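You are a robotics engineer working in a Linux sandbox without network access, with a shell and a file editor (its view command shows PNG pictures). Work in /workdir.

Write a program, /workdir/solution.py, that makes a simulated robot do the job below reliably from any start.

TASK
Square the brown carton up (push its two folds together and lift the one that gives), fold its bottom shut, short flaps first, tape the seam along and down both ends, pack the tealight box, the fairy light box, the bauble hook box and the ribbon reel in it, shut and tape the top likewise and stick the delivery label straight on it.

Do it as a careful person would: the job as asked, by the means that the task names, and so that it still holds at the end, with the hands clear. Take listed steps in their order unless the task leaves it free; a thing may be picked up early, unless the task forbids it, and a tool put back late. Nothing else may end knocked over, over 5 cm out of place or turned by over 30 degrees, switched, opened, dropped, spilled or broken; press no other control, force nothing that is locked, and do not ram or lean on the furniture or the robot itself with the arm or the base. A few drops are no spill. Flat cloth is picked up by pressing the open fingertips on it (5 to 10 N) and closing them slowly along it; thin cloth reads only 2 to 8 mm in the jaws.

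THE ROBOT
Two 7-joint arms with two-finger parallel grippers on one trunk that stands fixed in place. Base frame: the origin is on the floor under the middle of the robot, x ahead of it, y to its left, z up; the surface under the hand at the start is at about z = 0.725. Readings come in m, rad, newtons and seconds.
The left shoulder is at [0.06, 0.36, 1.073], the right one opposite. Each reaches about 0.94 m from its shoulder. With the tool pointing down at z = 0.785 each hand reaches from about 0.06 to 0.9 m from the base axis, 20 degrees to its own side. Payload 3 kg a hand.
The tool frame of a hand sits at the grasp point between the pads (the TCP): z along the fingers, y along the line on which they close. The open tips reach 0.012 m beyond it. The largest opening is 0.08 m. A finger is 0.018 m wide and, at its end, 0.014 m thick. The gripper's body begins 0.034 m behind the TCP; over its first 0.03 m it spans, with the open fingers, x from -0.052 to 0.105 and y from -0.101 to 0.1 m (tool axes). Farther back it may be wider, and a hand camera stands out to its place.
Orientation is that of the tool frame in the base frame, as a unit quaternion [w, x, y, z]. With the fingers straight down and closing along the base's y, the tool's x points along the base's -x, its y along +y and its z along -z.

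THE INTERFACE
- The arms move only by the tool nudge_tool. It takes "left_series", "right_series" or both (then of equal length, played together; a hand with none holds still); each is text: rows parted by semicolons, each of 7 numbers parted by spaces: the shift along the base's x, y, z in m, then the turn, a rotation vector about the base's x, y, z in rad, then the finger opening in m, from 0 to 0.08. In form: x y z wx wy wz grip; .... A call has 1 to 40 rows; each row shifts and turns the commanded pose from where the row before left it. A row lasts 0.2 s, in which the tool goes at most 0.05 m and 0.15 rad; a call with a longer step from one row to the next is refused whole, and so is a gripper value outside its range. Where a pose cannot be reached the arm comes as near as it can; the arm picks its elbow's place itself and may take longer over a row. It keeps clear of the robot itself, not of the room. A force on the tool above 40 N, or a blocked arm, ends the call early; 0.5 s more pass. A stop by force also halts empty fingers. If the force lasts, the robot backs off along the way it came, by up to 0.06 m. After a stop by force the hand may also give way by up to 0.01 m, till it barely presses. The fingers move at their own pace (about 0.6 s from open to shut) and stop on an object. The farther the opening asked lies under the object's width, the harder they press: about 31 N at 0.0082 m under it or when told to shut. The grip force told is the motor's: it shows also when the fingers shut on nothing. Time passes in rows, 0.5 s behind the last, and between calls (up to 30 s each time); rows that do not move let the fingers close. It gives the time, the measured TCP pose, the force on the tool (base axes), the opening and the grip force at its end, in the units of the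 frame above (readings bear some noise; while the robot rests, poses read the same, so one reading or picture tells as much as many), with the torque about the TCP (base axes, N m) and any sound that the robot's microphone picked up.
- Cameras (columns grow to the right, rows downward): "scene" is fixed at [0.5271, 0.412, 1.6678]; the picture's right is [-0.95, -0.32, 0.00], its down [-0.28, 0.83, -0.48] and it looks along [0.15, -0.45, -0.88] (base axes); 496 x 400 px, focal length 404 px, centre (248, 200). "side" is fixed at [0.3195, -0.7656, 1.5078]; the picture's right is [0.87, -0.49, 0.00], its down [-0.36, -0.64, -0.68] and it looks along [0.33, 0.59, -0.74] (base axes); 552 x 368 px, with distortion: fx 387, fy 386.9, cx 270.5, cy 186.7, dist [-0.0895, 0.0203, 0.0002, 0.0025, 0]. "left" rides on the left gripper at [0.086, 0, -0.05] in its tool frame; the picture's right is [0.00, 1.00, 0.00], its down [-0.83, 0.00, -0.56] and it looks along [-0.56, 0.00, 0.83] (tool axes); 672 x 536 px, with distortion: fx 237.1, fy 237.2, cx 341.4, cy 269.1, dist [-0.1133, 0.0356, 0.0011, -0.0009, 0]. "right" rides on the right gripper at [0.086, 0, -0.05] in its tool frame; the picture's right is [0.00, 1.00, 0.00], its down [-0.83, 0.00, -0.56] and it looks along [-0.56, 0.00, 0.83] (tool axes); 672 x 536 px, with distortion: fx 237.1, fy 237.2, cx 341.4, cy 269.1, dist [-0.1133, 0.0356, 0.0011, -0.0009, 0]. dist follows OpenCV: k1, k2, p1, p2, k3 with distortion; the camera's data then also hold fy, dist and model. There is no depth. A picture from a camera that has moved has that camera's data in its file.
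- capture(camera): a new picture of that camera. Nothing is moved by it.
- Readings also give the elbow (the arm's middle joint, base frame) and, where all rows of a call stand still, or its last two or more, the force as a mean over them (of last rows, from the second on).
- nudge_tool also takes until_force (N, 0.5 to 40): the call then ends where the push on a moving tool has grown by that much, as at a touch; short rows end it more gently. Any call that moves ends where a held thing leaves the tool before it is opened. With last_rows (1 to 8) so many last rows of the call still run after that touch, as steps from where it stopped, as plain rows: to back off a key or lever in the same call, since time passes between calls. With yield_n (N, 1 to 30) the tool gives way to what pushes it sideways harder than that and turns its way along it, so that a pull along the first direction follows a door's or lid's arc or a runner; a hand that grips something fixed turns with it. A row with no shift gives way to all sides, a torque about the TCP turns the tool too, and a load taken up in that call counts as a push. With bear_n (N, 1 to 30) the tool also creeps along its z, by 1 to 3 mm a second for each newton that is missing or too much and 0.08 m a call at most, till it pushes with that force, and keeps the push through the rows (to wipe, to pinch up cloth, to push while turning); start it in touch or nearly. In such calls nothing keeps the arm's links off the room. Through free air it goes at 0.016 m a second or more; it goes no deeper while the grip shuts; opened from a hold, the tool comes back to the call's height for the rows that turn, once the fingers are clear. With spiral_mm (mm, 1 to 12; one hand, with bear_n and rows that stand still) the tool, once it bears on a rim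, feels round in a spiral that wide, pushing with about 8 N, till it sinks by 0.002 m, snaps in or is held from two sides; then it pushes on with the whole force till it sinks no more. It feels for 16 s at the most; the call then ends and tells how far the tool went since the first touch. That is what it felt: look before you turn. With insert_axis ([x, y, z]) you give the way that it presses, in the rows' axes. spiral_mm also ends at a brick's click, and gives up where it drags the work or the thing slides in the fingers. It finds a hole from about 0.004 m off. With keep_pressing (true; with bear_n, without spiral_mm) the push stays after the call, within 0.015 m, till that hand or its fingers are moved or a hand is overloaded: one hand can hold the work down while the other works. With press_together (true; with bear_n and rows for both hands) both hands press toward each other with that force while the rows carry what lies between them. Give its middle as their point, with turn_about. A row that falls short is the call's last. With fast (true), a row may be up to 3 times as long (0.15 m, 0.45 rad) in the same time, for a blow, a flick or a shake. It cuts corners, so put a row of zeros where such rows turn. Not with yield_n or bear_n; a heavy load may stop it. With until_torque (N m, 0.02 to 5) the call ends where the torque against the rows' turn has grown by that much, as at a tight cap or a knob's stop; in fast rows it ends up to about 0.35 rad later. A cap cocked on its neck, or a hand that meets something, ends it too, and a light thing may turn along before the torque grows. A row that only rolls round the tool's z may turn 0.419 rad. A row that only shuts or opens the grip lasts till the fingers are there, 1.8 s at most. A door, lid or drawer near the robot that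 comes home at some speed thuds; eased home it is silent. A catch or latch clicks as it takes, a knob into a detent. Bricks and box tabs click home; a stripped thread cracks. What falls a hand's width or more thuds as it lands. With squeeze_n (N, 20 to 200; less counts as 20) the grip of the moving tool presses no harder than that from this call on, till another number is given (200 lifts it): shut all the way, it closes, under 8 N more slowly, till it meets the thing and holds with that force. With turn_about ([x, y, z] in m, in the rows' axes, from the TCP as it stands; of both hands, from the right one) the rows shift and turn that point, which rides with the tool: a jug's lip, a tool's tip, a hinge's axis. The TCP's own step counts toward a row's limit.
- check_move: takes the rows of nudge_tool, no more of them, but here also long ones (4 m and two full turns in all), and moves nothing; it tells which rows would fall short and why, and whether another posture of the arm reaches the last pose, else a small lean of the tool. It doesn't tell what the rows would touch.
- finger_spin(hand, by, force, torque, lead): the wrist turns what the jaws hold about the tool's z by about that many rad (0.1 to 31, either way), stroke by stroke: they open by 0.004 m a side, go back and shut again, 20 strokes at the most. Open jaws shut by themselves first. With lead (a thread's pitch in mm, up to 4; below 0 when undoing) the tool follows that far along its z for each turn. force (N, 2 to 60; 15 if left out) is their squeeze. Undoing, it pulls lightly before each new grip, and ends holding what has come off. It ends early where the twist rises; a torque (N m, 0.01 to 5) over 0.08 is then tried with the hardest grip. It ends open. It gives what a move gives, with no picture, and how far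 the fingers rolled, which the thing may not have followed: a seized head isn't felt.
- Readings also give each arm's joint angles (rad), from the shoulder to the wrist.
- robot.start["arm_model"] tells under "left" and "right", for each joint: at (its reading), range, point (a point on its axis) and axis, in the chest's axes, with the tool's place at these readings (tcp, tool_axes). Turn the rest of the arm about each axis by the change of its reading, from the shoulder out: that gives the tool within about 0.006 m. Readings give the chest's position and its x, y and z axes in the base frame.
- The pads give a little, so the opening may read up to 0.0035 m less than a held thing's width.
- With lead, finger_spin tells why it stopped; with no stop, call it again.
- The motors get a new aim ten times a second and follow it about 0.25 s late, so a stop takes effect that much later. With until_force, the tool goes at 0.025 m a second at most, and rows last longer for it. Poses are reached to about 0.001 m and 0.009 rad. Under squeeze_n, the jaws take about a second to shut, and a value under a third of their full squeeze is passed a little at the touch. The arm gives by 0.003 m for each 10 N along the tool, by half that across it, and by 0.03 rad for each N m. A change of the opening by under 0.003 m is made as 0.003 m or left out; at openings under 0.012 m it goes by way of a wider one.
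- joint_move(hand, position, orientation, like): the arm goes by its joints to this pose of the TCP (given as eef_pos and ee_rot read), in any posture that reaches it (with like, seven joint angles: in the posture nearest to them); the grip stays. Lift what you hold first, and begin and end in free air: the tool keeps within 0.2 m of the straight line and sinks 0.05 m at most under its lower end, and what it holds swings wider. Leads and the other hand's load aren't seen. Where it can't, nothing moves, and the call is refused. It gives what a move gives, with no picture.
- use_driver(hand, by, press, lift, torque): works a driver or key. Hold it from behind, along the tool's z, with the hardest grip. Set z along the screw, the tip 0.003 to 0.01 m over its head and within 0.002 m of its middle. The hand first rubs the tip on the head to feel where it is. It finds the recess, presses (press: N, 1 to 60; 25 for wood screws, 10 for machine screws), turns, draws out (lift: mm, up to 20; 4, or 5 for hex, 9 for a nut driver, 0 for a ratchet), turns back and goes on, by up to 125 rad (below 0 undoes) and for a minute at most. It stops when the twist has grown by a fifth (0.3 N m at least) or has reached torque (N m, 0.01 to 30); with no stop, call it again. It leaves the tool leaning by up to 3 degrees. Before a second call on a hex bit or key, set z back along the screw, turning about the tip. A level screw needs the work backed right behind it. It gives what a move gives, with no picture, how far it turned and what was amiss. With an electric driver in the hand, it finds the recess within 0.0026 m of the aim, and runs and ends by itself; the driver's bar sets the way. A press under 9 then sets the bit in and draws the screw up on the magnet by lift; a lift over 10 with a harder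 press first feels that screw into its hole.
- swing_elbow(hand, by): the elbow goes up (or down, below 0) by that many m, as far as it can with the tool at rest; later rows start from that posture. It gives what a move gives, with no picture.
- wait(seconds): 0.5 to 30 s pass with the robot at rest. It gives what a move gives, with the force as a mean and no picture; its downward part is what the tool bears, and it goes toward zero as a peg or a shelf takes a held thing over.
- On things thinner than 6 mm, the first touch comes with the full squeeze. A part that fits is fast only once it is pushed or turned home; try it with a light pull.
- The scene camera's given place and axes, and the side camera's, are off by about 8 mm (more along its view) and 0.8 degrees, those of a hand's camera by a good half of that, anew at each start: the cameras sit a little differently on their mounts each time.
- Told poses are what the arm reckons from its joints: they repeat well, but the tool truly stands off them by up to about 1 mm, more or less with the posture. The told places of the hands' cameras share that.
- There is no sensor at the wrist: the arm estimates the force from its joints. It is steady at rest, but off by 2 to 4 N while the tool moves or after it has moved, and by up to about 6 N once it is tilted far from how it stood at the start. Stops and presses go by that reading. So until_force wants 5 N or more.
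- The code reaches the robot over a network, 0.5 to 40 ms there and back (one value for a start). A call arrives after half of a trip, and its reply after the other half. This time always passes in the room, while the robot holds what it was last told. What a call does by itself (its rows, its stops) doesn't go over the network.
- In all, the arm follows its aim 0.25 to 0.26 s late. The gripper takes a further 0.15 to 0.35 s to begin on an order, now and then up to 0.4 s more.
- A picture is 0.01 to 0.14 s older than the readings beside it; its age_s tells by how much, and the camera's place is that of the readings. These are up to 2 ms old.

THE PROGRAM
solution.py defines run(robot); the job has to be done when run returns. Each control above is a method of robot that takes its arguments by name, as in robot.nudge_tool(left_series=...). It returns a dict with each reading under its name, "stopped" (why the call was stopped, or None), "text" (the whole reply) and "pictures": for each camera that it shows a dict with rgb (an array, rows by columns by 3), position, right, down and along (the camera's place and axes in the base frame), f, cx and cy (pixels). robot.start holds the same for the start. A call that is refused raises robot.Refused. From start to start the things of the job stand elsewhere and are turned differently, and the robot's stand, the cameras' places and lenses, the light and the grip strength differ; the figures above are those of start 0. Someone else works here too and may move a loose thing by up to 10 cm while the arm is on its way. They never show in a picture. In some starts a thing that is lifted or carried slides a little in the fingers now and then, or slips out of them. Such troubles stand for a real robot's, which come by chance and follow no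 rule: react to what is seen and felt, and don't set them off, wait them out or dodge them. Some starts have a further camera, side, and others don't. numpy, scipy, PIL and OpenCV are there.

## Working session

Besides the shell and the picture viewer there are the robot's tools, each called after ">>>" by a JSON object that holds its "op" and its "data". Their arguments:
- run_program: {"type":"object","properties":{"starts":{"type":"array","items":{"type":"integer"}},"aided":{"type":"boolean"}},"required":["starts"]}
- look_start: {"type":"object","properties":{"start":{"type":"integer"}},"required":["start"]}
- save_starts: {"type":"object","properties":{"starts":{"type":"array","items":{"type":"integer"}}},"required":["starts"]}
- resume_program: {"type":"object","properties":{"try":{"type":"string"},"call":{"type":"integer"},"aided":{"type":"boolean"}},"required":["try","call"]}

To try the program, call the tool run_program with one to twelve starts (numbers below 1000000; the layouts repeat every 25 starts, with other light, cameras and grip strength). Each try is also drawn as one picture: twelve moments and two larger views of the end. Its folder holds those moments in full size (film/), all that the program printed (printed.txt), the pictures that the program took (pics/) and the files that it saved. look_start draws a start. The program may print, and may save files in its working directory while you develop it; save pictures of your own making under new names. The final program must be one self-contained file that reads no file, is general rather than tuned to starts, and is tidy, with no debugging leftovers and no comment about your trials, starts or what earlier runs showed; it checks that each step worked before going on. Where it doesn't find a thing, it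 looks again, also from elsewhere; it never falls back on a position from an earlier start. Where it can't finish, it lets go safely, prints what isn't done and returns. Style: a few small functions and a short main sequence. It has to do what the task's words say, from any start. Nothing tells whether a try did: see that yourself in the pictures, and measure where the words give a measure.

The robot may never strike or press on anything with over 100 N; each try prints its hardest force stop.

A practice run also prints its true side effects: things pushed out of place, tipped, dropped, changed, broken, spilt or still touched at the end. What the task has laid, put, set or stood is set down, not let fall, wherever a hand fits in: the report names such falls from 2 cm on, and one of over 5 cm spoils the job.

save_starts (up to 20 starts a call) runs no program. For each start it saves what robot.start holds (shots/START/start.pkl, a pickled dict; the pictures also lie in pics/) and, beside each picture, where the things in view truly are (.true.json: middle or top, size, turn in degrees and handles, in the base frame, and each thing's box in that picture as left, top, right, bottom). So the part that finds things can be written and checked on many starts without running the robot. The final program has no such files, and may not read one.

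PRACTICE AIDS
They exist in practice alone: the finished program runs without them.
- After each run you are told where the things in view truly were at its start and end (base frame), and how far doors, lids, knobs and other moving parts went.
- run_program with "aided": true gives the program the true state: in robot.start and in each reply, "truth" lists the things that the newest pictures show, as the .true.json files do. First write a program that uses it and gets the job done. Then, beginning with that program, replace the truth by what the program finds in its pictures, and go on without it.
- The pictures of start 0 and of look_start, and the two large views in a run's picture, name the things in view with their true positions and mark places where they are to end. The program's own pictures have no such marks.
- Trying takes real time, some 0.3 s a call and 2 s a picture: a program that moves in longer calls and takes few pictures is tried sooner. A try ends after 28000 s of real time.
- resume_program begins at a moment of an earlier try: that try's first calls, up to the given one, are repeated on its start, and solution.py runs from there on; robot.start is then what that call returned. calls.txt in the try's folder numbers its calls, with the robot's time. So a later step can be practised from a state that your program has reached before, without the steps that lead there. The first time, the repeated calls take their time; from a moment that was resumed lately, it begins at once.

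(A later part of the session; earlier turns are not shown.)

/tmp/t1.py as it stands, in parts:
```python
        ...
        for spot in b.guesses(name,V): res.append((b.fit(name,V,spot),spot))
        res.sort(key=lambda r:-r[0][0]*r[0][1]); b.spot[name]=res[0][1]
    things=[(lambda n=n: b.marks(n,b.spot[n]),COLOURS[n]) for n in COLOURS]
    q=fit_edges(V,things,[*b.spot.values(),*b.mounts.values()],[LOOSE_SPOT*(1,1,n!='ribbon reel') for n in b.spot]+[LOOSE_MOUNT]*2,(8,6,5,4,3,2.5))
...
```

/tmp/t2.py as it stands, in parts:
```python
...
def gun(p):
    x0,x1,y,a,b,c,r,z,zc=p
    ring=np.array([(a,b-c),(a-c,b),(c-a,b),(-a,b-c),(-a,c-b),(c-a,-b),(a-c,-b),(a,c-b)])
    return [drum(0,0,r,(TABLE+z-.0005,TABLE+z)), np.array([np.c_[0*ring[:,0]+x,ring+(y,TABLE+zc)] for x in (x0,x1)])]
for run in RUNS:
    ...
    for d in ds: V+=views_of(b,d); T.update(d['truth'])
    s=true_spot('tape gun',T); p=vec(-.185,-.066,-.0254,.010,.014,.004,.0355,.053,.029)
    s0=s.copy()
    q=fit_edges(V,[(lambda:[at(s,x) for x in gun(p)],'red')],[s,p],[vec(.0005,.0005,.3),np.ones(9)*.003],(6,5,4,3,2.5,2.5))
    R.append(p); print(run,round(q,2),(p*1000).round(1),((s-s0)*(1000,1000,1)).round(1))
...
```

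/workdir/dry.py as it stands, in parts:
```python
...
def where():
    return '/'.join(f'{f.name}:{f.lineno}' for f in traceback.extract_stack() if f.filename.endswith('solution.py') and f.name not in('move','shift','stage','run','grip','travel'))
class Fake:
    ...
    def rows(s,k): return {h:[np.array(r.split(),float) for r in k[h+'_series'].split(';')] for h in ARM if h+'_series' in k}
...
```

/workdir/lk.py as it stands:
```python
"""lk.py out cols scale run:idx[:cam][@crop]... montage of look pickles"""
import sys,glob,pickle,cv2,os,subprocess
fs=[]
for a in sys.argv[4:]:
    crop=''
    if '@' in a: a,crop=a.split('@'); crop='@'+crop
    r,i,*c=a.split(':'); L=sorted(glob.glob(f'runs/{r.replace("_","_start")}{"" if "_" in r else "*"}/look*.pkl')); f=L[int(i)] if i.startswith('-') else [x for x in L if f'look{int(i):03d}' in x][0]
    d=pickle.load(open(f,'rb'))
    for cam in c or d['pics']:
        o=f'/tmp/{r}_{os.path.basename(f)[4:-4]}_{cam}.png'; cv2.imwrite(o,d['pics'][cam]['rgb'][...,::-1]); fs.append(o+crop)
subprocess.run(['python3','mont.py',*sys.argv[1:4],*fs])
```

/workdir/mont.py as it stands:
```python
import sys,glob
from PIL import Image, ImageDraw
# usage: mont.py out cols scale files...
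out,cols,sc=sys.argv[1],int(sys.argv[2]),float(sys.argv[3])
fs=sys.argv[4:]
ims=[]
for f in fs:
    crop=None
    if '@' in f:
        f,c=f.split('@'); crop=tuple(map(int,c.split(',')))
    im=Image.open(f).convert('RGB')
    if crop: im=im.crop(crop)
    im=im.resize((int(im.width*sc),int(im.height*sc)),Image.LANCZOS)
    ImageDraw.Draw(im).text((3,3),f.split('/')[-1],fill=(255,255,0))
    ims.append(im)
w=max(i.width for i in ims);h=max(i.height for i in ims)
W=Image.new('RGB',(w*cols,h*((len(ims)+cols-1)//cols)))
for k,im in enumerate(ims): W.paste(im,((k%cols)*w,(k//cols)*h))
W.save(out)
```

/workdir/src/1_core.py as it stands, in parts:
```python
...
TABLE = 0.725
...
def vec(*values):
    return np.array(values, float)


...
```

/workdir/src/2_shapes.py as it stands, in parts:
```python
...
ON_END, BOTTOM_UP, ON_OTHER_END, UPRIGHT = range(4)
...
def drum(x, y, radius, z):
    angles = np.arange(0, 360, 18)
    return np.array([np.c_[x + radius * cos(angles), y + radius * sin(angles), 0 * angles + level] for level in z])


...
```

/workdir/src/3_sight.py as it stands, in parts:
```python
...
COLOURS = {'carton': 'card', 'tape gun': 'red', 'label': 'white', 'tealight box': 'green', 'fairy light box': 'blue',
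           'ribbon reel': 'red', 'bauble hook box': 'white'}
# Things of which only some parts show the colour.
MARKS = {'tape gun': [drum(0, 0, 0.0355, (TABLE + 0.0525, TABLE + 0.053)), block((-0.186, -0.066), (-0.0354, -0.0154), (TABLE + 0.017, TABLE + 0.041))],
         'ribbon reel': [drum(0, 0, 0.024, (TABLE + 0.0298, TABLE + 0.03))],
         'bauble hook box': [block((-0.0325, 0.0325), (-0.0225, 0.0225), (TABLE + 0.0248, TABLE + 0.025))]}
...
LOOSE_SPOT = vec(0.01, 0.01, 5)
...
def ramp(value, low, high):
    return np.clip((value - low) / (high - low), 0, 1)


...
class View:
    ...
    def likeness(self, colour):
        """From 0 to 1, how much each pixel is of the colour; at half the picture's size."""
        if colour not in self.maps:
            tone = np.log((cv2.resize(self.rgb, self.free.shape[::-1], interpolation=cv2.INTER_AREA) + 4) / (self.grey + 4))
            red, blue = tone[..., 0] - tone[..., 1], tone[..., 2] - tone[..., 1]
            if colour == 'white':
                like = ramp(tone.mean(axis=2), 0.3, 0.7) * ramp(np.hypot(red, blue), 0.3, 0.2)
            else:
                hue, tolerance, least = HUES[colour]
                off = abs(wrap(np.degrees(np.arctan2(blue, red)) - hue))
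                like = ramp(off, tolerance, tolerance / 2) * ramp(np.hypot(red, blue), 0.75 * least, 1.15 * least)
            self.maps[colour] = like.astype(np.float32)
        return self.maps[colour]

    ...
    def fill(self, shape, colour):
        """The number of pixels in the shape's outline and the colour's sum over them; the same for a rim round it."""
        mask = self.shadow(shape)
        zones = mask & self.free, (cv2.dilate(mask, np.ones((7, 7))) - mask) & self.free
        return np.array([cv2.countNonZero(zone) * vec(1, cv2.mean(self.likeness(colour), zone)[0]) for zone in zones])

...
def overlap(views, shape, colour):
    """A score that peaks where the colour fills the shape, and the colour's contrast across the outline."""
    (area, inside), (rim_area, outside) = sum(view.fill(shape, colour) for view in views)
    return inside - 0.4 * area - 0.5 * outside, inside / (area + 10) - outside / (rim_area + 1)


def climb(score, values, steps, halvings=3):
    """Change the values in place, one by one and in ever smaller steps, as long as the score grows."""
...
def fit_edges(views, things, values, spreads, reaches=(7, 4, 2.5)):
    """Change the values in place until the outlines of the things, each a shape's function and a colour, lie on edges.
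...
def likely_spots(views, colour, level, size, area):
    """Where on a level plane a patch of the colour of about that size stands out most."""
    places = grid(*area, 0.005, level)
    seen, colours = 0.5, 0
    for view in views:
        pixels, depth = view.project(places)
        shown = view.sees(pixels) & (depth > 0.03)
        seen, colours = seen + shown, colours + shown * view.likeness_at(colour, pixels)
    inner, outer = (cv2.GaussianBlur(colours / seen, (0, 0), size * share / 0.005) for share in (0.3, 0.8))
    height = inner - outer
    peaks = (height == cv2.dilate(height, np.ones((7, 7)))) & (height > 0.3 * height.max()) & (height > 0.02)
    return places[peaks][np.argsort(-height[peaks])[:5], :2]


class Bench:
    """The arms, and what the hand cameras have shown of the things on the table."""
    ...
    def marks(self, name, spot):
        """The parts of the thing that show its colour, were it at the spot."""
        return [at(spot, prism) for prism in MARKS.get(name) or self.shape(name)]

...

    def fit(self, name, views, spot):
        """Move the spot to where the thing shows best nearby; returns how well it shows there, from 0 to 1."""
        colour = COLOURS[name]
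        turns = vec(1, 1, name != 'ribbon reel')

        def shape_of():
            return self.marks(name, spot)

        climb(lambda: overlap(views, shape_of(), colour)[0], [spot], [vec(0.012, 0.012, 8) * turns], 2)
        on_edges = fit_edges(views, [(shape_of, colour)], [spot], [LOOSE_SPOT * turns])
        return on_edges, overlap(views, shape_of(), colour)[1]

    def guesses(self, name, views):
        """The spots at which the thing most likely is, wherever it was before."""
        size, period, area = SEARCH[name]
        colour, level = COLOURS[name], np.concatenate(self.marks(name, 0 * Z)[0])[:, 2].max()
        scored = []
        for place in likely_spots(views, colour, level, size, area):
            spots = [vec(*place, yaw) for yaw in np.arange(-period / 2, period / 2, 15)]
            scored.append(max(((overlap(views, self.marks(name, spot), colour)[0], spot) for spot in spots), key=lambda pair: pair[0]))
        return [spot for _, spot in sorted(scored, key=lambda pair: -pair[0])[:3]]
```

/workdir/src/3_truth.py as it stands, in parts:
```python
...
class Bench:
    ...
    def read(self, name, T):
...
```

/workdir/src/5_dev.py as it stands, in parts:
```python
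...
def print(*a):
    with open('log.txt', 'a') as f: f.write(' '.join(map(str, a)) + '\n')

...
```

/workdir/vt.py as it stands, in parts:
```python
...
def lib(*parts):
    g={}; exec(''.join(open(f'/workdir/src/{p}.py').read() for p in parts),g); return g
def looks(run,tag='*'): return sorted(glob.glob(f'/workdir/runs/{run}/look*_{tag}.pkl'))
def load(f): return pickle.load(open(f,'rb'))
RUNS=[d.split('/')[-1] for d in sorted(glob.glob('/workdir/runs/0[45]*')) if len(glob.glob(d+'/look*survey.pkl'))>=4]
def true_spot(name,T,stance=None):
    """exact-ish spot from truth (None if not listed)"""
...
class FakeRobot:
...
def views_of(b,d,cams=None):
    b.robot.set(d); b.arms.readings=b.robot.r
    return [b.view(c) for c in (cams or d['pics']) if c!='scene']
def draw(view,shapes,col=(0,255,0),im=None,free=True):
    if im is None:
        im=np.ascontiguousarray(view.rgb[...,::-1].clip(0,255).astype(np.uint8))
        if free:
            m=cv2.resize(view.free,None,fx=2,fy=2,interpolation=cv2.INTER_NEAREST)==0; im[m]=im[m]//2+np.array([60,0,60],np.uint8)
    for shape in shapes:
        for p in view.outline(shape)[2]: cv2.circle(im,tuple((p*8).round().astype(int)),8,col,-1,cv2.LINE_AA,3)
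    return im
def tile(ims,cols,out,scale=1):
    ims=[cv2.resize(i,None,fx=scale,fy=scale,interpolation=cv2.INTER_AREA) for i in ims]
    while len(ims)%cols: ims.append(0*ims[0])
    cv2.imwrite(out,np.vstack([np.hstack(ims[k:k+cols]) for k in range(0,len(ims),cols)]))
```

View /tmp/m.png

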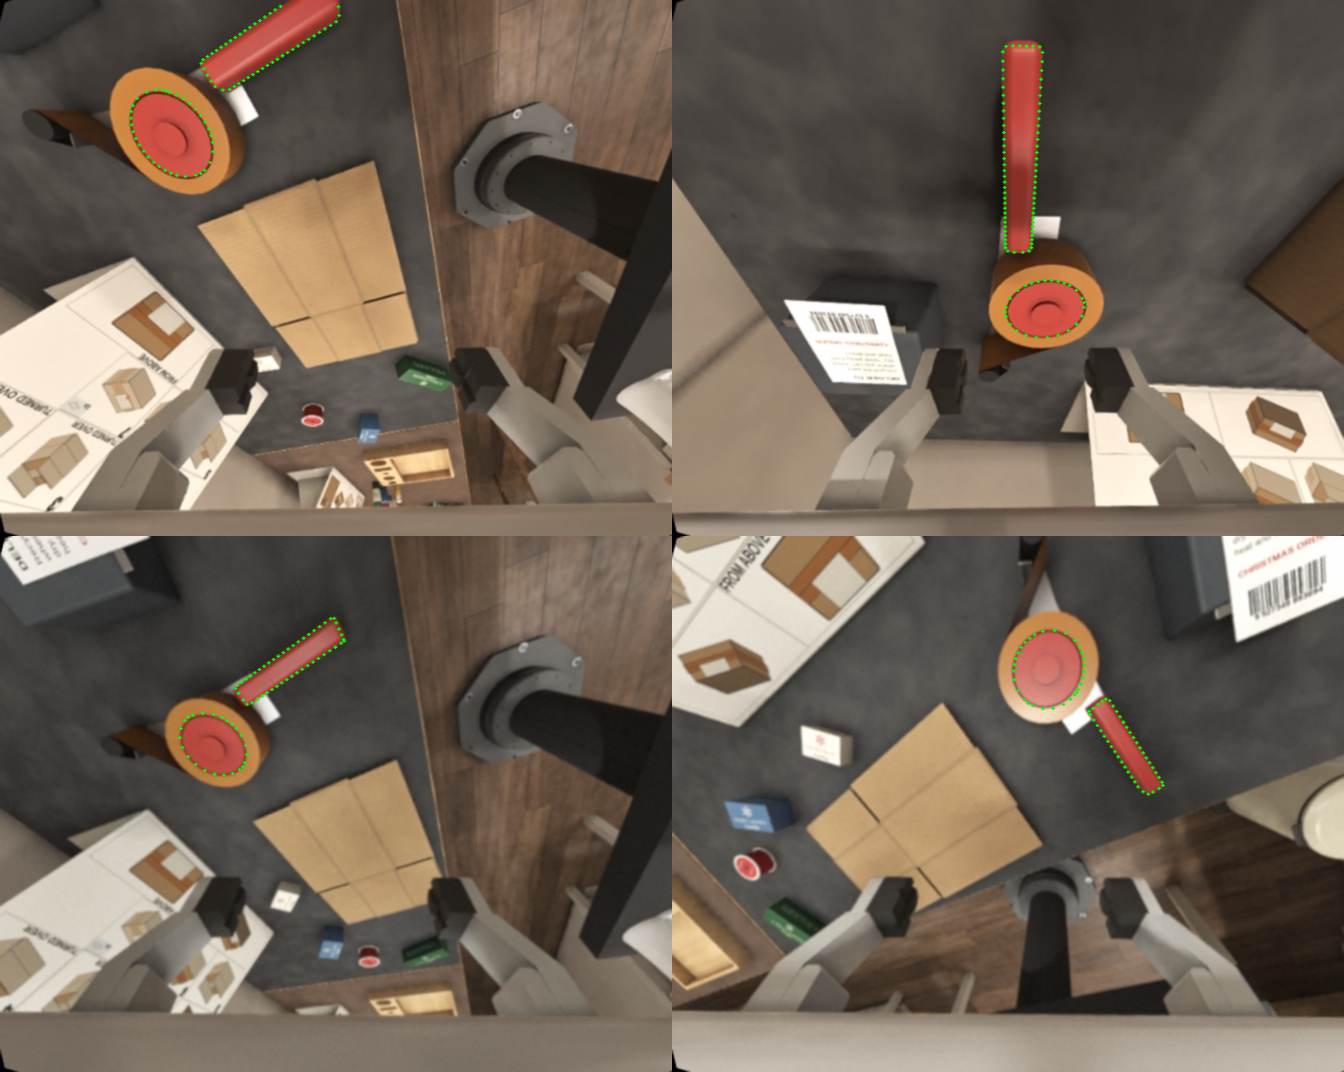

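```bash
cd /workdir && python3 - <<'P'
s=open('/workdir/src/3_sight.py').read()
a=s.index("MARKS = {"); b=s.index("         'ribbon reel': [drum")
s=s[:a]+"""MARKS = {'tape gun': [drum(0, 0, 0.038, (TABLE + 0.0537, TABLE + 0.0542)),
                      np.array([[(x, -0.0258 + y, TABLE + 0.029 + z) for y, z in HANDLE_SECTION] for x in (-0.186, -0.061)])],
"""+s[b:]
s=s.replace("# Things of which only","HANDLE_SECTION = [*itertools.product((-0.011, 0.011), (-0.0125, 0.0125)), *itertools.product((-0.0074, 0.0074), (-0.016, 0.016))]\n# Things of which only")
s=s.replace("""            if colour == 'white':
                like = ramp(tone.mean(axis=2), 0.3, 0.7) * ramp(np.hypot(red, blue), 0.3, 0.2)
            else:""","""            like = ramp(tone.mean(axis=2), 0.3, 0.7)
            if colour == 'white':
                like *= ramp(np.hypot(red, blue), 0.3, 0.2)
            elif colour != 'light':""")
s=s.replace("""        return np.array([cv2.countNonZero(zone) * vec(1, cv2.mean(self.likeness(colour), zone)[0]) for zone in zones])""",
"""        maps = self.likeness(colour), self.likeness('light' if colour == 'white' else colour)
        return np.array([cv2.countNonZero(zone) * vec(1, cv2.mean(like, zone)[0]) for like, zone in zip(maps, zones)])""")
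s=s.replace("height = inner - outer\n","height = inner - 1.6 * outer\n")
open('/workdir/src/3_sight.py','w').write(s)
s=open('/tmp/t1.py').read()
s=s.replace("b.spot[name]=res[0][1]","b.spot[name]=res[0][1]\n        if name in ('label','bauble hook box'): print('   ',name,[tuple(np.round(r[0],2).tolist()) for r in res],end='')")
open('/tmp/t1.py','w').write(s)
P
python3 /tmp/t1.py
```

```text
    label [(0.75, 0.72), (0.15, 0.18), (0.14, 0.19)]    bauble hook box [(0.44, 0.55), (0.29, 0.39), (0.3, 0.21)]050_start10 0.74 4.5s [ 0.1  1.8 -0.4 -0.4 -0.  -0.1] [-6.7  0.2  3.7 -0.2  0.9 -0. ]
     [ 0.2 -0.6  0. ] [1.6 1.6 0.5] [-0.5 -0.3 -0.5] [-0.8  0.6 -0.1] [-0.8  0.   0.3] [-0.4  0.7 -0.5] [-0.7  0.4  0.3]
    label [(0.75, 0.82)]    bauble hook box [(0.63, 0.72), (0.17, 0.03)]050_start12 0.76 3.9s [ 2.2 -0.3  8.3 -0.3 -0.6  0.1] [ 3.3  1.3 -1.   0.  -0.5  0. ]
     [ 1.6 -1.  -0.5] [1.8 1.4 0.8] [-0.4  0.6  0.1] [ 1.2 -0.1  0.1] [ 0.6 -0.5 -0. ] [ 1.  -0.4 -0.5] [ 0.1 -0.1 -0.2]
    label [(0.53, 0.65)]    bauble hook box [(0.45, 0.7), (0.22, 0.09)]050_start13 0.77 2.0s [ 3.1 -5.1  5.   0.4  0.1 -0.2] [-1.8 -4.3 -5.5  0.1 -0.2  0.1]
     [ 0.3 -2.1  0.1] [3.1 1.1 1. ] [0.9 0.2 0.3] [ 0.1 -1.3 -0.2] [-0.6 -0.8  0. ] [-0.4 -0.5 -0.5] [ 0.3 -0.5 -0. ]
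    label [(0.73, 0.79)]    bauble hook box [(0.41, 0.7), (0.23, 0.16)]050_start17 0.73 1.9s [0.7 1.8 1.3 0.2 0.  1. ] [ 0.5 -0.3 -4.  -0.2 -0.2  0. ]
     [ 0.2 -1.5  0.4] [1.  2.1 0.6] [-3.3  2.6  0.7] [-0.6 -2.6 -0.2] [-1.6 -3.3  0.6] [-0.2 -1.  -0.5] [-2.2 -2.1 -1. ]
    label [(0.8, 0.74), (0.22, 0.25), (0.2, 0.22)]    bauble hook box [(0.49, 0.78), (0.14, 0.06)]050_start19 0.75 2.0s [ 5.4 -3.4  9.3  0.  -0.5 -0.1] [-0.2  1.2  1.2  0.1  0.2 -0.5]
     [ 0.5  0.1 -0.3] [0.6 1.9 0.6] [-0.7  0.4  0.3] [-1.1 -0.2  0.2] [-1.9 -0.6  0. ] [-2.  -0.3 -0.5] [-2.2 -1.4  0.2]
    label [(0.67, 0.74), (0.14, 0.22)]    bauble hook box [(0.5, 0.76), (0.24, 0.19)]050_start2 0.77 1.8s [ 7.7  3.3 -1.6  0.3 -0.  -0.3] [ 1.7  0.6  3.   0.2 -0.1  0.2]
     [-0.1 -1.4 -0.1] [0.9 1.  0.4] [-0.9 -0.2 -1.5] [-0.1  0.5 -0.6] [0.3 0.3 0.1] [ 0.4  0.2 -0.5] [ 0.5 -0.7 -0.2]
    label [(0.71, 0.77)]    bauble hook box [(0.22, 0.56), (0.23, 0.14), (0.06, 0.07)]050_start21 0.76 2.4s [ 1.8  6.9 -1.3 -0.4 -0.3 -0.3] [-0.5  0.   1.4 -0.3 -0.2  0. ]
     [-0.  -0.4 -0.5] [0.7 2.7 0.1] [-1.7  1.1 -0.3] [-1.2 -0.  -0.3] [-1.2  0.1  0.2] [-0.7  0.4 -0.5] [-1.4  0.3 -1.9]
    label [(0.48, 0.73), (0.19, 0.28), (0.17, 0.27)]    bauble hook box [(0.46, 0.71), (0.2, 0.36), (0.19, 0.2)]050_start22 0.73 2.4s [ 0.5  2.5 10.   0.3 -0.4 -0. ] [-4.6  1.  -0.6 -0.3  0.2 -0.3]
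     [ 0.6 -0.5  0.2] [1.9 1.7 0.3] [-1.3 -0.9  0.3] [ 0.7 -1.2 -0.3] [-0.5 -1.3 -0.8] [ 0.5  0.1 -0.5] [-1.   0.   0.5]
    label [(0.42, 0.74)]    bauble hook box [(0.39, 0.72), (0.42, 0.19)]050_start23 0.76 2.0s [-3.2 -2.4  7.6 -0.  -0.5  0.8] [ 3.3  0.6 -4.2  0.3 -0.4  0.2]
     [ 0.1 -1.2 -0.6] [-0.4  1.7  0.7] [-1.9  0.  -0.8] [ 0.4  0.5 -0.6] [ 1.3 -0.5  0.1] [ 2.7 -0.1 -0.5] [ 1.4 -0.7  0.2]
    label [(0.79, 0.77), (0.17, 0.25), (0.16, 0.1)]    bauble hook box [(0.39, 0.71), (0.22, 0.32), (0.28, 0.21)]050_start4 0.75 1.9s [-2.7  4.1  3.7  0.  -0.  -0.1] [ 4.3  0.  -4.2  0.  -0.   0.1]
     [-0.5 -0.9  0.3] [1.4 0.4 0.1] [-2.9  0.8  0.7] [ 0.5  0.2 -0. ] [ 1.2 -0.8 -0.4] [ 2.4 -0.7 -0.5] [ 0.2 -0.4  0.7]
    label [(0.48, 0.69)]    bauble hook box [(0.46, 0.6), (0.16, 0.15)]050_start6 0.76 2.5s [-4.4 -3.2 -0.6 -0.5  0.  -0.2] [-5.3  6.2  0.8 -0.3 -0.1  0. ]
     [ 0.7  0.7 -0.3] [2.3 2.8 0.3] [-2.6  4.2  2.5] [-0.5  0.9 -0.4] [-0.7  0.5  0.1] [-0.2  2.1 -0.5] [-1.4 -0.1 -0.8]
    label [(0.38, 0.66), (0.06, 0.17)]    bauble hook box [(0.47, 0.59), (0.26, 0.33), (0.25, 0.2)]050_start8 0.74 1.9s [-3.4 -1.8  4.3  0.5 -0.4 -0.6] [ 3.8 -0.1  2.3  0.6  0.4  0.4]
     [ 0.6 -0.6  0.1] [1.5 2.5 0.2] [ 0.3  0.3 -1.3] [ 0.2 -0.2  0.5] [ 0.6 -1.4  0.1] [ 0.3 -0.4 -0.5] [-0.3 -0.9 -0.5]
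['carton', 'tape gun', 'label', 'tealight box', 'fairy light box', 'ribbon reel', 'bauble hook box']
mean [ 0.3 -0.8 -0.1] [1.4 1.8 0.5] [-1.2  0.7  0. ] [-0.1 -0.2 -0.2] [-0.3 -0.7  0. ] [ 0.3  0.  -0.5] [-0.6 -0.5 -0.2]
std [0.5 0.7 0.3] [0.9 0.7 0.3] [1.2 1.3 1. ] [0.7 1.  0.3] [1.  1.  0.3] [1.2 0.8 0. ] [1.1 0.7 0.7]
```

```bash
cd /workdir && sed -i 's/x0,x1,y,a,b,c,r,z,zc=p/x0,x1,y,a,b,c,r,z,zc,hx,hy=p/; s/drum(0,0,r/drum(hx,hy,r/; s/,.053,.029)/,.053,.029,0,0)/; s/np.ones(9)/np.ones(11)/; s/vec(.0005,.0005,.3)/vec(.0001,.0001,.1)/' /tmp/t2.py && python3 /tmp/t2.py | tail -1
cat > /tmp/t3.py <<'E'
import sys; sys.path.insert(0,'/workdir')
from vt import *
g=lib('1_core','2_shapes','3_sight'); globals().update({k:v for k,v in g.items() if k[0]!='_'})
run=sys.argv[1]
for f in looks(run):
    d=load(f); T=d['truth']
    if d['tag']!='carton': continue
    fl={n.split()[2][0]+n.split()[3][0]:round(t['now']) for n,t in sorted(T.items()) if 'flap' in n}
    w=T.get('brown carton back wall')
    print(f[-18:-11],d['stance'],list(d['pics'])[:-1],true_spot('carton',T,d['stance']),w and round(180-w['now']),fl)
E
python3 /tmp/t3.py 050_start6
```

```text
[-185.7  -61.   -25.6   10.8   16.     3.4   38.4   53.8   29.2    2.     1.5] [0.6 0.8 0.8 0.3 0.4 0.5 0.1 0.2 0.7 0.7 0.6]
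look005 None ['right'] [ 0.6791 -0.2053 17.    ] 2 {'bb': 0, 'bt': 0, 'fb': 0, 'ft': 0, 'lb': 0, 'lt': 0}
look006 None ['right'] [  0.6463  -0.2094 -11.    ] 2 {'bb': 0, 'bt': 0, 'fb': 0, 'ft': 0, 'lb': 0, 'lt': 0}
look013 None ['left', 'right'] [  0.6463  -0.2094 -11.    ] 2 {'bb': 0, 'bt': 0, 'fb': 0, 'ft': 0, 'lb': 0, 'lt': 0}
look014 0 ['left', 'right'] [ 0.6465 -0.146  -7.125 ] 74 {'bb': 0, 'bt': 0, 'fb': 0, 'ft': 0, 'lb': 0, 'lt': 0}
look015 0 ['left', 'right'] [ 0.6465 -0.146  -7.125 ] 74 {'bb': 0, 'bt': 0, 'fb': 0, 'ft': 0, 'lb': 0, 'lt': 0, 'rt': 0}
look016 1 ['left', 'right'] [ 0.6455 -0.139  -7.    ] 89 {'bb': 0, 'bt': 0, 'fb': 0, 'ft': 0, 'lb': 0, 'rb': 0}
look017 1 ['left', 'right'] [ 0.6455 -0.139  -7.    ] 89 {'bb': 0, 'bt': 0, 'fb': 0, 'ft': 0, 'lb': 0, 'rb': 0}
look018 1 ['left', 'right'] [ 0.645 -0.14  -7.   ] 89 {'bb': -56, 'fb': -56, 'lb': 0, 'lt': 0, 'rb': 0, 'rt': 0}
look019 1 ['left', 'right'] [ 0.6445 -0.14   -7.    ] 89 {'bb': -56, 'bt': 0, 'fb': -56, 'ft': 0, 'lb': 62, 'rb': 62}
look020 1 ['left', 'right'] [ 0.6445 -0.14   -7.    ] 89 {'bb': -56, 'bt': 0, 'fb': -56, 'lb': 62, 'rb': 62, 'rt': 0}
look021 1 ['left', 'right'] [ 0.6445 -0.139  -7.    ] 88 {'bb': 48, 'bt': 2, 'fb': 48, 'ft': 2, 'lb': 88, 'rb': 88}
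look025 1 ['left'] [ 0.6445 -0.139  -7.    ] 88 {'bb': 48, 'fb': 48, 'lb': 88, 'rb': 88, 'rt': 0}
look031 1 ['left', 'right'] [ 0.647  -0.1385 -5.    ] 88 {'bb': 90, 'bt': 1, 'fb': 90, 'ft': 2, 'lb': 90, 'rb': 90}
look032 1 ['left', 'right'] [ 0.647  -0.1385 -5.    ] 88 {'bb': 90, 'bt': 1, 'fb': 90, 'ft': 2, 'lb': 90, 'rb': 90, 'rt': 0}
look033 2 ['left', 'right'] [ 0.6445 -0.138  -9.34  ] 88 {'bb': 90, 'bt': 1, 'fb': 90, 'ft': 1, 'lb': 90, 'rb': 90, 'rt': 0}
look034 2 ['left', 'right'] [ 0.6445 -0.138  -9.34  ] 88 {'bb': 90, 'bt': 1, 'fb': 90, 'ft': 1, 'lb': 90, 'rb': 90, 'rt': 0}
look035 3 ['left', 'right'] [  0.647  -0.137 -10.   ] 88 {'bb': 90, 'bt': 1, 'fb': 90, 'ft': 1, 'lt': 0, 'rt': 0}
look036 3 ['left', 'right'] [  0.647  -0.137 -10.   ] 88 {'bb': 90, 'bt': 1, 'fb': 90, 'ft': 1, 'lt': 0, 'rt': 0}
look037 3 ['left', 'right'] [  0.6465  -0.136  -10.    ] 88 {'bt': -55, 'fb': 90, 'ft': -56, 'lb': 90, 'lt': 0, 'rb': 90, 'rt': 0}
look038 3 ['left', 'right'] [  0.642  -0.136 -10.   ] 88 {'bb': 90, 'bt': -55, 'fb': 90, 'ft': -56, 'lt': -48, 'rt': -47}
look041 3 ['left'] [  0.642  -0.136 -10.   ] 88 {'bb': 90, 'bt': -55, 'ft': -56, 'lt': -48, 'rb': 90, 'rt': -47}
look049 3 ['left'] [ 0.65  -0.153 -9.   ] 88 {'bb': 90, 'bt': -54, 'ft': -64, 'lb': 90, 'lt': -48, 'rt': -46}
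look050 3 ['left'] [ 0.65  -0.153 -9.   ] 88 {'bb': 90, 'bt': -54, 'ft': -64, 'lb': 90, 'lt': -48, 'rt': -46}
look055 3 ['left'] [ 0.654  -0.1535 -9.    ] 88 {'bb': 90, 'bt': -54, 'fb': 90, 'ft': -64, 'lt': -48, 'rt': -46}
look060 3 ['left'] [ 0.654  -0.1535 -9.    ] 88 {'bb': 90, 'bt': -54, 'ft': -64, 'lt': -48, 'rb': 90, 'rt': -46}
look063 3 ['left', 'right'] None None {'bt': -54, 'ft': -64, 'lb': 90, 'lt': -48, 'rb': 90, 'rt': -46}
look064 3 ['left', 'right'] [  0.65    -0.1495 -11.    ] 88 {'bb': 90, 'bt': -54, 'fb': 90, 'ft': -64, 'lt': 63, 'rt': 63}
look065 3 ['left', 'right'] [  0.65    -0.1495 -11.    ] 88 {'bb': 90, 'bt': -54, 'ft': -64, 'lt': 63, 'rb': 90, 'rt': 63}
look066 3 ['left', 'right'] [  0.6495  -0.1485 -11.    ] 88 {'bb': 90, 'bt': 49, 'fb': 90, 'ft': 43, 'lt': 88, 'rt': 88}
look070 3 ['left'] [  0.6495  -0.1485 -11.    ] 88 {'bb': 90, 'bt': 49, 'fb': 90, 'ft': 43, 'lb': 90, 'lt': 88, 'rt': 88}
look076 3 ['left', 'right'] [  0.652  -0.15  -10.   ] 88 {'bb': 90, 'bt': 90, 'fb': 90, 'ft': 90, 'lt': 90, 'rt': 90}
look080 3 ['left'] [  0.652  -0.15  -10.   ] 88 {'bb': 90, 'bt': 90, 'fb': 90, 'ft': 90, 'lb': 90, 'lt': 90, 'rt': 90}
look083 3 ['left', 'right'] [  0.652   -0.1505 -10.    ] 88 {'bb': 90, 'bt': 90, 'fb': 90, 'ft': 90, 'lt': 90, 'rt': 90}
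```

```bash
cd /workdir && sed -i "s/drum(0, 0, 0.038, (TABLE + 0.0537, TABLE + 0.0542))/drum(0.002, 0.0015, 0.0384, (TABLE + 0.0535, TABLE + 0.054))/; s/-0.0258 + y/-0.0256 + y/" src/3_sight.py && python3 /tmp/t1.py | tail -2; python3 lk.py /tmp/m.png 5 0.56 050_6:14:left 050_6:14:right 050_6:16:left 050_6:18:left 050_6:18:right 050_6:19:left 050_6:19:right 050_6:20:left 050_6:20:right 050_6:21:left 050_6:25:left 050_6:31:left 050_6:33:left 050_6:38:left 050_6:41:left 050_6:64:left 050_6:66:left 050_6:76:left 050_6:80:left 050_6:83:right
```

```text
mean [ 0.4 -0.8 -0.1] [-0.1  0.2 -0. ] [-1.2  0.6  0.1] [-0.1 -0.2 -0.2] [-0.3 -0.6  0.1] [ 0.3  0.1 -0.5] [-0.5 -0.5 -0.3]
std [0.5 0.7 0.3] [0.7 0.6 0.3] [1.3 1.4 1. ] [0.7 1.  0.3] [1.1 1.  0.4] [1.3 0.8 0. ] [1.1 0.7 0.7]
```

View /tmp/m.png

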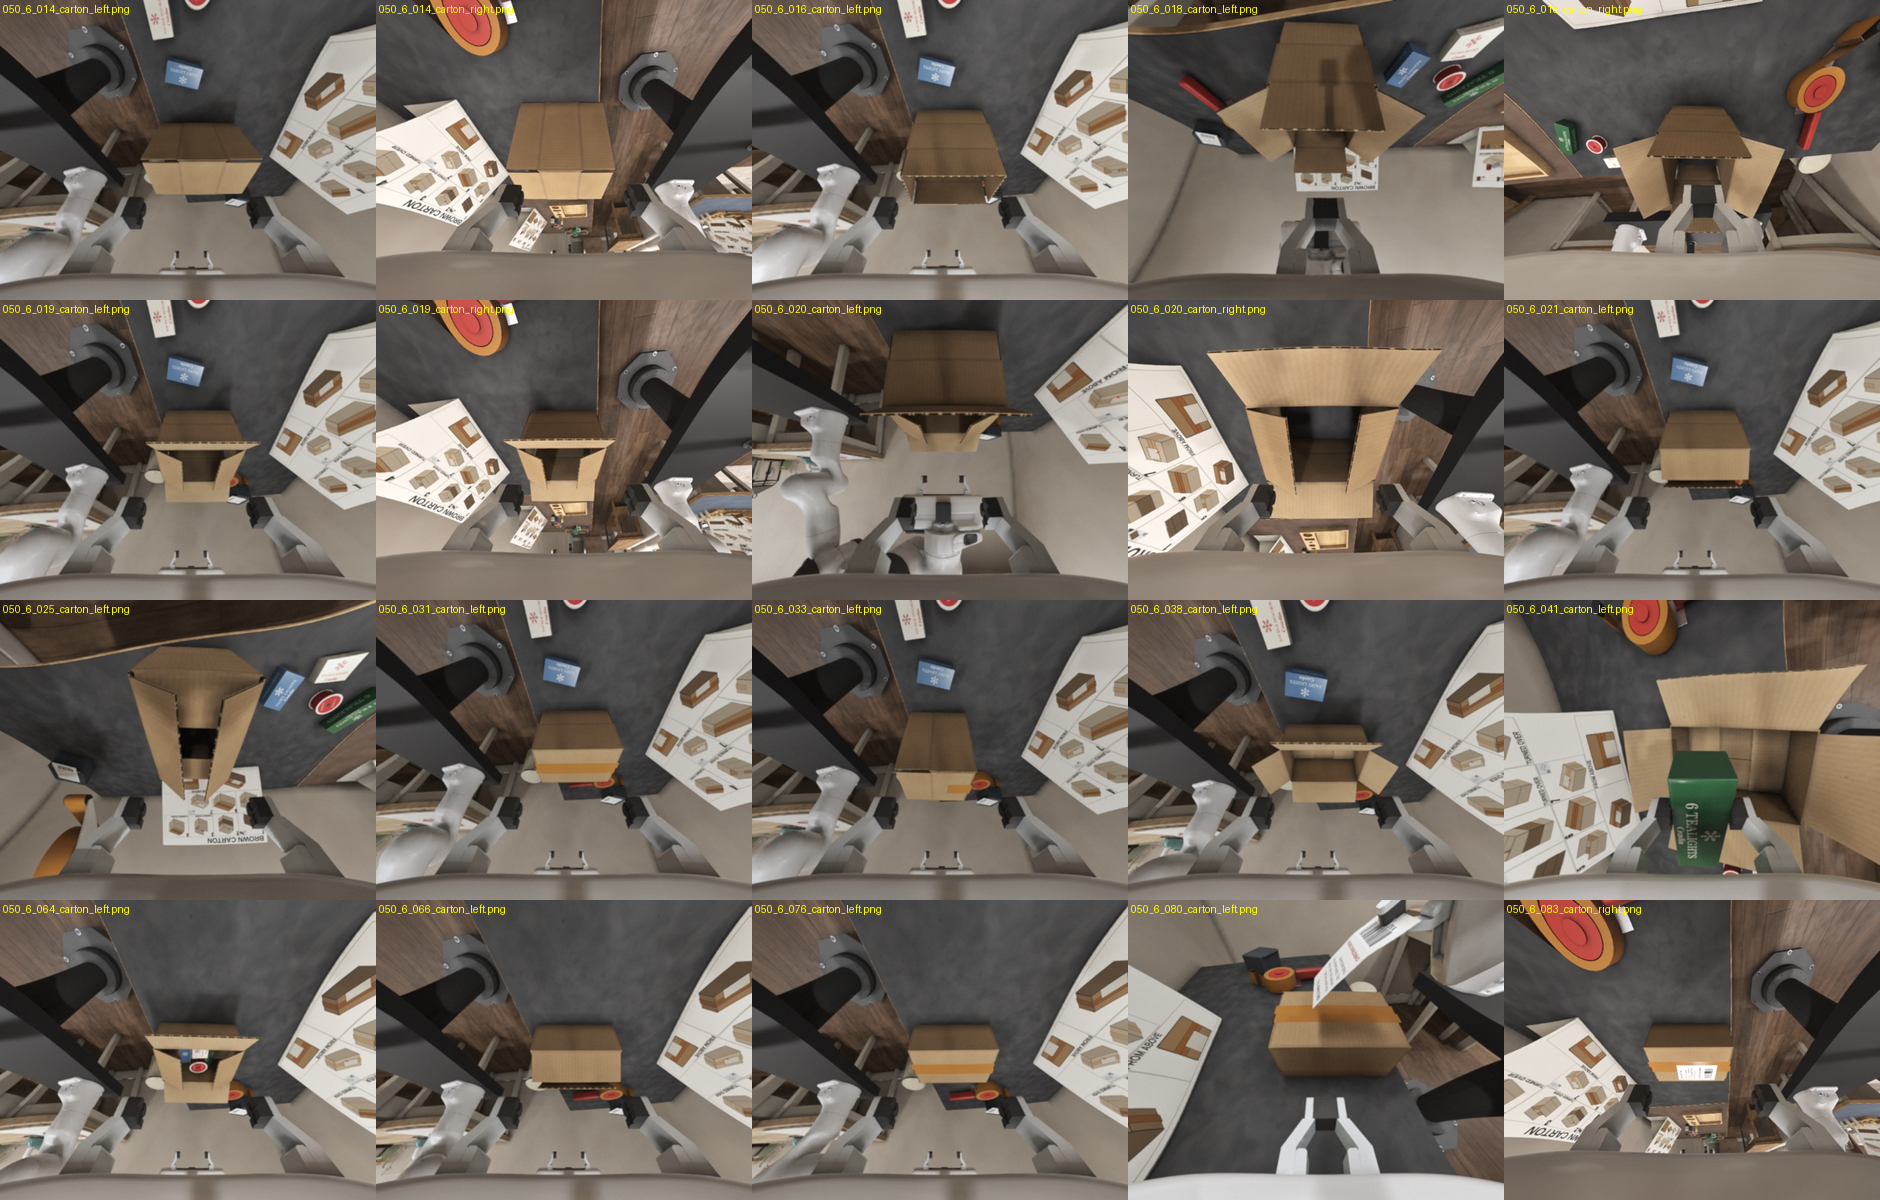

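```bash
cd /workdir && python3 - <<'P'
s=open('/workdir/src/3_sight.py').read()
a=s.index("    def fit(self"); b=s.index("    def guesses(")
s=s[:a]+'''    def fit(self, name, views, spot):
        """Move the spot to where the thing shows best nearby; returns how well it shows there, from 0 to 1."""
        colour, turns = COLOURS[name], vec(1, 1, name != 'ribbon reel')
        values, spreads = [spot], [LOOSE_SPOT * turns]
        if name == 'carton' and self.stance is not None:
            values += [self.shear, self.flaps]
            spreads += [vec(6 if self.stance == ON_END else 1), np.where(self.flaps < 80, 8, 0.5) * (self.stance % 2)]

        def shape_of():
            return self.marks(name, spot)

        climb(lambda: overlap(views, shape_of(), colour)[0], [spot], [vec(0.012, 0.012, 8) * turns], 2)
        on_edges = fit_edges(views, [(shape_of, colour)], values, spreads)
        return on_edges, overlap(views, shape_of(), colour)[1]

'''+s[b:]
open('/workdir/src/3_sight.py','w').write(s)
P
cat > /tmp/t3.py <<'E'
import sys; sys.path.insert(0,'/workdir')
from vt import *
g=lib('1_core','2_shapes','3_sight'); globals().update({k:v for k,v in g.items() if k[0]!='_'})
rng=np.random.default_rng(0); V_=len(sys.argv)==2; rows=[]; ims=[]
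for run in sys.argv[1:] or RUNS:
  b=None; last={}
  for f in looks(run):
    d=load(f); T=d['truth']; st=d['stance']
    last.update({n.split()[2][0]+n.split()[3][0]:t['now'] for n,t in T.items() if 'flap' in n})
    if d['tag']!='carton': continue
    if b is None: b=Bench(FakeRobot(d)); b.mounts,b.grey,_=load(f'/tmp/cal_{run}.pkl')
    tr=true_spot('carton',T,st)
    if tr is None: continue
    b.stance=st; e='b' if st in(0,1) else 't'
    tf=np.array([last.get(k+e,0) for k in 'lrfb'],float); near=lambda v,L: min(L,key=lambda x:abs(x-v))
    b.flaps[:2]=near(tf[:2].mean(),(0,-48,62,89)); b.flaps[2:]=near(tf[2:].mean(),(0,-55,48,90)); b.under[:]=90 if st in(2,3) else 0
    b.shear[:]=float(sys.argv[0] and 0) if st else -14
    V=views_of(b,d); spot=tr+rng.normal(size=3)*(.006,.006,2); t0=time.time(); f0=b.flaps.copy()
    q=b.fit('carton',V,spot); err=(spot-tr)*(1000,1000,1)
    key=(-1 if st is None else st,len(V),*f0[1:3].astype(int).tolist(), round(d['goal']['left'][2],2)); rows.append((key,np.r_[err,q,b.shear,(b.flaps-tf).reshape(2,2).mean(1)]))
    bad=np.abs(err[:2]).max()>4 or abs(err[2])>2.5
    if V_ or bad: print(run,f[-18:-11],key,err.round(1),np.round(q,2),b.shear.round(),b.flaps.round(),tf.round(),f'{time.time()-t0:.1f}s')
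    if bad: ims+=[draw(v,[b.marks('carton',spot)]) for v in V]
if not V_:
  for k in sorted({k for k,_ in rows}):
    a=np.array([r for kk,r in rows if kk==k]); print(k,len(a),'mean',a.mean(0).round(1),'std',a.std(0).round(1),'minq',a[:,3:5].min(0).round(2))
if ims: tile(ims[:12],4,'/tmp/m.png',.7)
E
python3 /tmp/t3.py 050_start6
```

```text
050_start6 look005 (-1, 1, 0, 0, 0.08) [ 0.8  1.  -0.2] [0.69 0.96] [-14.] [0. 0. 0. 0.] [0. 0. 0. 0.] 0.0s
050_start6 look006 (-1, 1, 0, 0, 0.08) [ 0.  -0.8  0. ] [0.67 0.91] [-14.] [0. 0. 0. 0.] [0. 0. 0. 0.] 0.0s
050_start6 look013 (-1, 2, 0, 0, 0.05) [-1.1 -1.3  0.2] [0.48 0.88] [-14.] [0. 0. 0. 0.] [0. 0. 0. 0.] 0.0s
050_start6 look014 (0, 2, 0, 0, 0.08) [0.2 0.2 0.2] [0.09 0.48] [-15.] [0. 0. 0. 0.] [0. 0. 0. 0.] 0.1s
050_start6 look015 (0, 2, 0, 0, 0.06) [-25.2 -63.1  -0.6] [0.49 0.62] [-20.] [0. 0. 0. 0.] [0. 0. 0. 0.] 0.2s
050_start6 look016 (1, 2, 0, 0, 0.08) [-0.6  0.  -0.4] [0.77 0.84] [0.] [1. 2. 1. 4.] [0. 0. 0. 0.] 0.1s
050_start6 look017 (1, 2, 0, 0, 0.04) [-0.   1.4 -0.9] [0.7  0.87] [1.] [1. 1. 3. 1.] [0. 0. 0. 0.] 0.1s
050_start6 look018 (1, 2, 0, -55, 0) [-0.7  0.5 -0.6] [0.63 0.89] [1.] [ -0.  -1. -50. -51.] [  0.   0. -56. -56.] 0.1s
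050_start6 look019 (1, 2, 62, -55, 0.08) [-0.1  1.6 -0.7] [0.82 0.84] [1.] [ 62.  62. -56. -58.] [ 62.  62. -56. -56.] 0.1s
050_start6 look020 (1, 2, 62, -55, 0.05) [-0.   1.3 -0.2] [0.63 0.9 ] [0.] [ 62.  64. -56. -58.] [ 62.  62. -56. -56.] 0.1s
050_start6 look021 (1, 2, 89, 48, 0.08) [ 0.3  1.4 -1.1] [0.75 0.87] [1.] [89. 89. 51. 51.] [88. 88. 48. 48.] 0.1s
050_start6 look025 (1, 1, 89, 48, 0.08) [-0.5  0.7 -1.3] [0.81 0.84] [1.] [89. 89. 48. 48.] [88. 88. 48. 48.] 0.1s
050_start6 look031 (1, 2, 89, 90, 0.08) [ 0.2  1.  -1.8] [0.79 0.86] [1.] [89. 89. 90. 90.] [90. 90. 90. 90.] 0.1s
050_start6 look032 (1, 2, 89, 90, 0.06) [-1.1  0.7 -1.9] [0.5  0.86] [1.] [89. 89. 90. 90.] [90. 90. 90. 90.] 0.1s
050_start6 look033 (2, 2, 0, 0, 0.08) [0.1 1.4 0.4] [0.82 0.87] [-1.] [0. 0. 0. 0.] [0. 0. 1. 1.] 0.1s
050_start6 look034 (2, 2, 0, 0, 0.08) [-0.6 -0.   4.4] [0.63 0.89] [-2.] [0. 0. 0. 0.] [0. 0. 1. 1.] 0.1s
050_start6 look035 (3, 2, 0, 0, 0.08) [-0.5  0.5  2.1] [0.76 0.88] [-1.] [ 1.  1.  5. -1.] [0. 0. 1. 1.] 0.1s
050_start6 look036 (3, 2, 0, 0, 0.04) [-0.8  2.   1.7] [0.62 0.87] [-1.] [1. 0. 5. 2.] [0. 0. 1. 1.] 0.1s
050_start6 look037 (3, 2, 0, -55, 0) [-0.5  0.   0.2] [0.62 0.86] [-0.] [ -1.   0. -54. -47.] [  0.   0. -56. -55.] 0.1s
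050_start6 look038 (3, 2, -48, -55, 0.08) [-0.2  1.   0.6] [0.76 0.86] [-1.] [-44. -42. -57. -56.] [-48. -47. -56. -55.] 0.1s
050_start6 look041 (3, 1, -48, -55, 0) [0.4 2.9 0.2] [0.6  0.68] [-1.] [-58. -47. -56. -62.] [-48. -47. -56. -55.] 0.1s
050_start6 look049 (3, 1, -48, -55, 0) [-0.7  2.2 -0.3] [0.51 0.78] [0.] [-49. -49. -62. -55.] [-48. -46. -64. -54.] 0.1s
050_start6 look050 (3, 1, -48, -55, 0) [-0.8  4.   1.1] [0.61 0.72] [-1.] [-49. -53. -64. -62.] [-48. -46. -64. -54.] 0.1s
050_start6 look055 (3, 1, -48, -55, 0) [-1.6  0.5  1.5] [0.46 0.74] [-0.] [-48. -48. -59. -62.] [-48. -46. -64. -54.] 0.1s
050_start6 look060 (3, 1, -48, -55, 0) [1.3 3.7 0.2] [0.66 0.56] [-0.] [-54. -45. -64. -60.] [-48. -46. -64. -54.] 0.1s
050_start6 look064 (3, 2, 62, -55, 0.08) [-0.6  1.6  2. ] [0.81 0.78] [-1.] [ 62.  62. -65. -56.] [ 63.  63. -64. -54.] 0.1s
050_start6 look065 (3, 2, 62, -55, 0.05) [-0.2  1.9  2.5] [0.73 0.82] [-2.] [ 62.  62. -65. -56.] [ 63.  63. -64. -54.] 0.1s
050_start6 look066 (3, 2, 89, 48, 0.08) [-0.6 -0.   1.5] [0.74 0.84] [-1.] [89. 89. 45. 49.] [88. 88. 43. 49.] 0.1s
050_start6 look070 (3, 1, 89, 48, 0.08) [-0.7  0.5  1.2] [0.81 0.85] [-1.] [89. 89. 44. 48.] [88. 88. 43. 49.] 0.1s
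050_start6 look076 (3, 2, 89, 90, 0.08) [-0.7 -0.1  1.6] [0.82 0.84] [-1.] [89. 89. 90. 90.] [90. 90. 90. 90.] 0.1s
050_start6 look080 (3, 1, 89, 90, 0) [-2.1  2.2  0.9] [0.56 0.85] [-1.] [89. 89. 90. 90.] [90. 90. 90. 90.] 0.1s
050_start6 look083 (3, 2, 89, 90, 0.08) [-0.7  0.2  1.8] [0.71 0.7 ] [-1.] [89. 89. 90. 90.] [90. 90. 90. 90.] 0.1s
```

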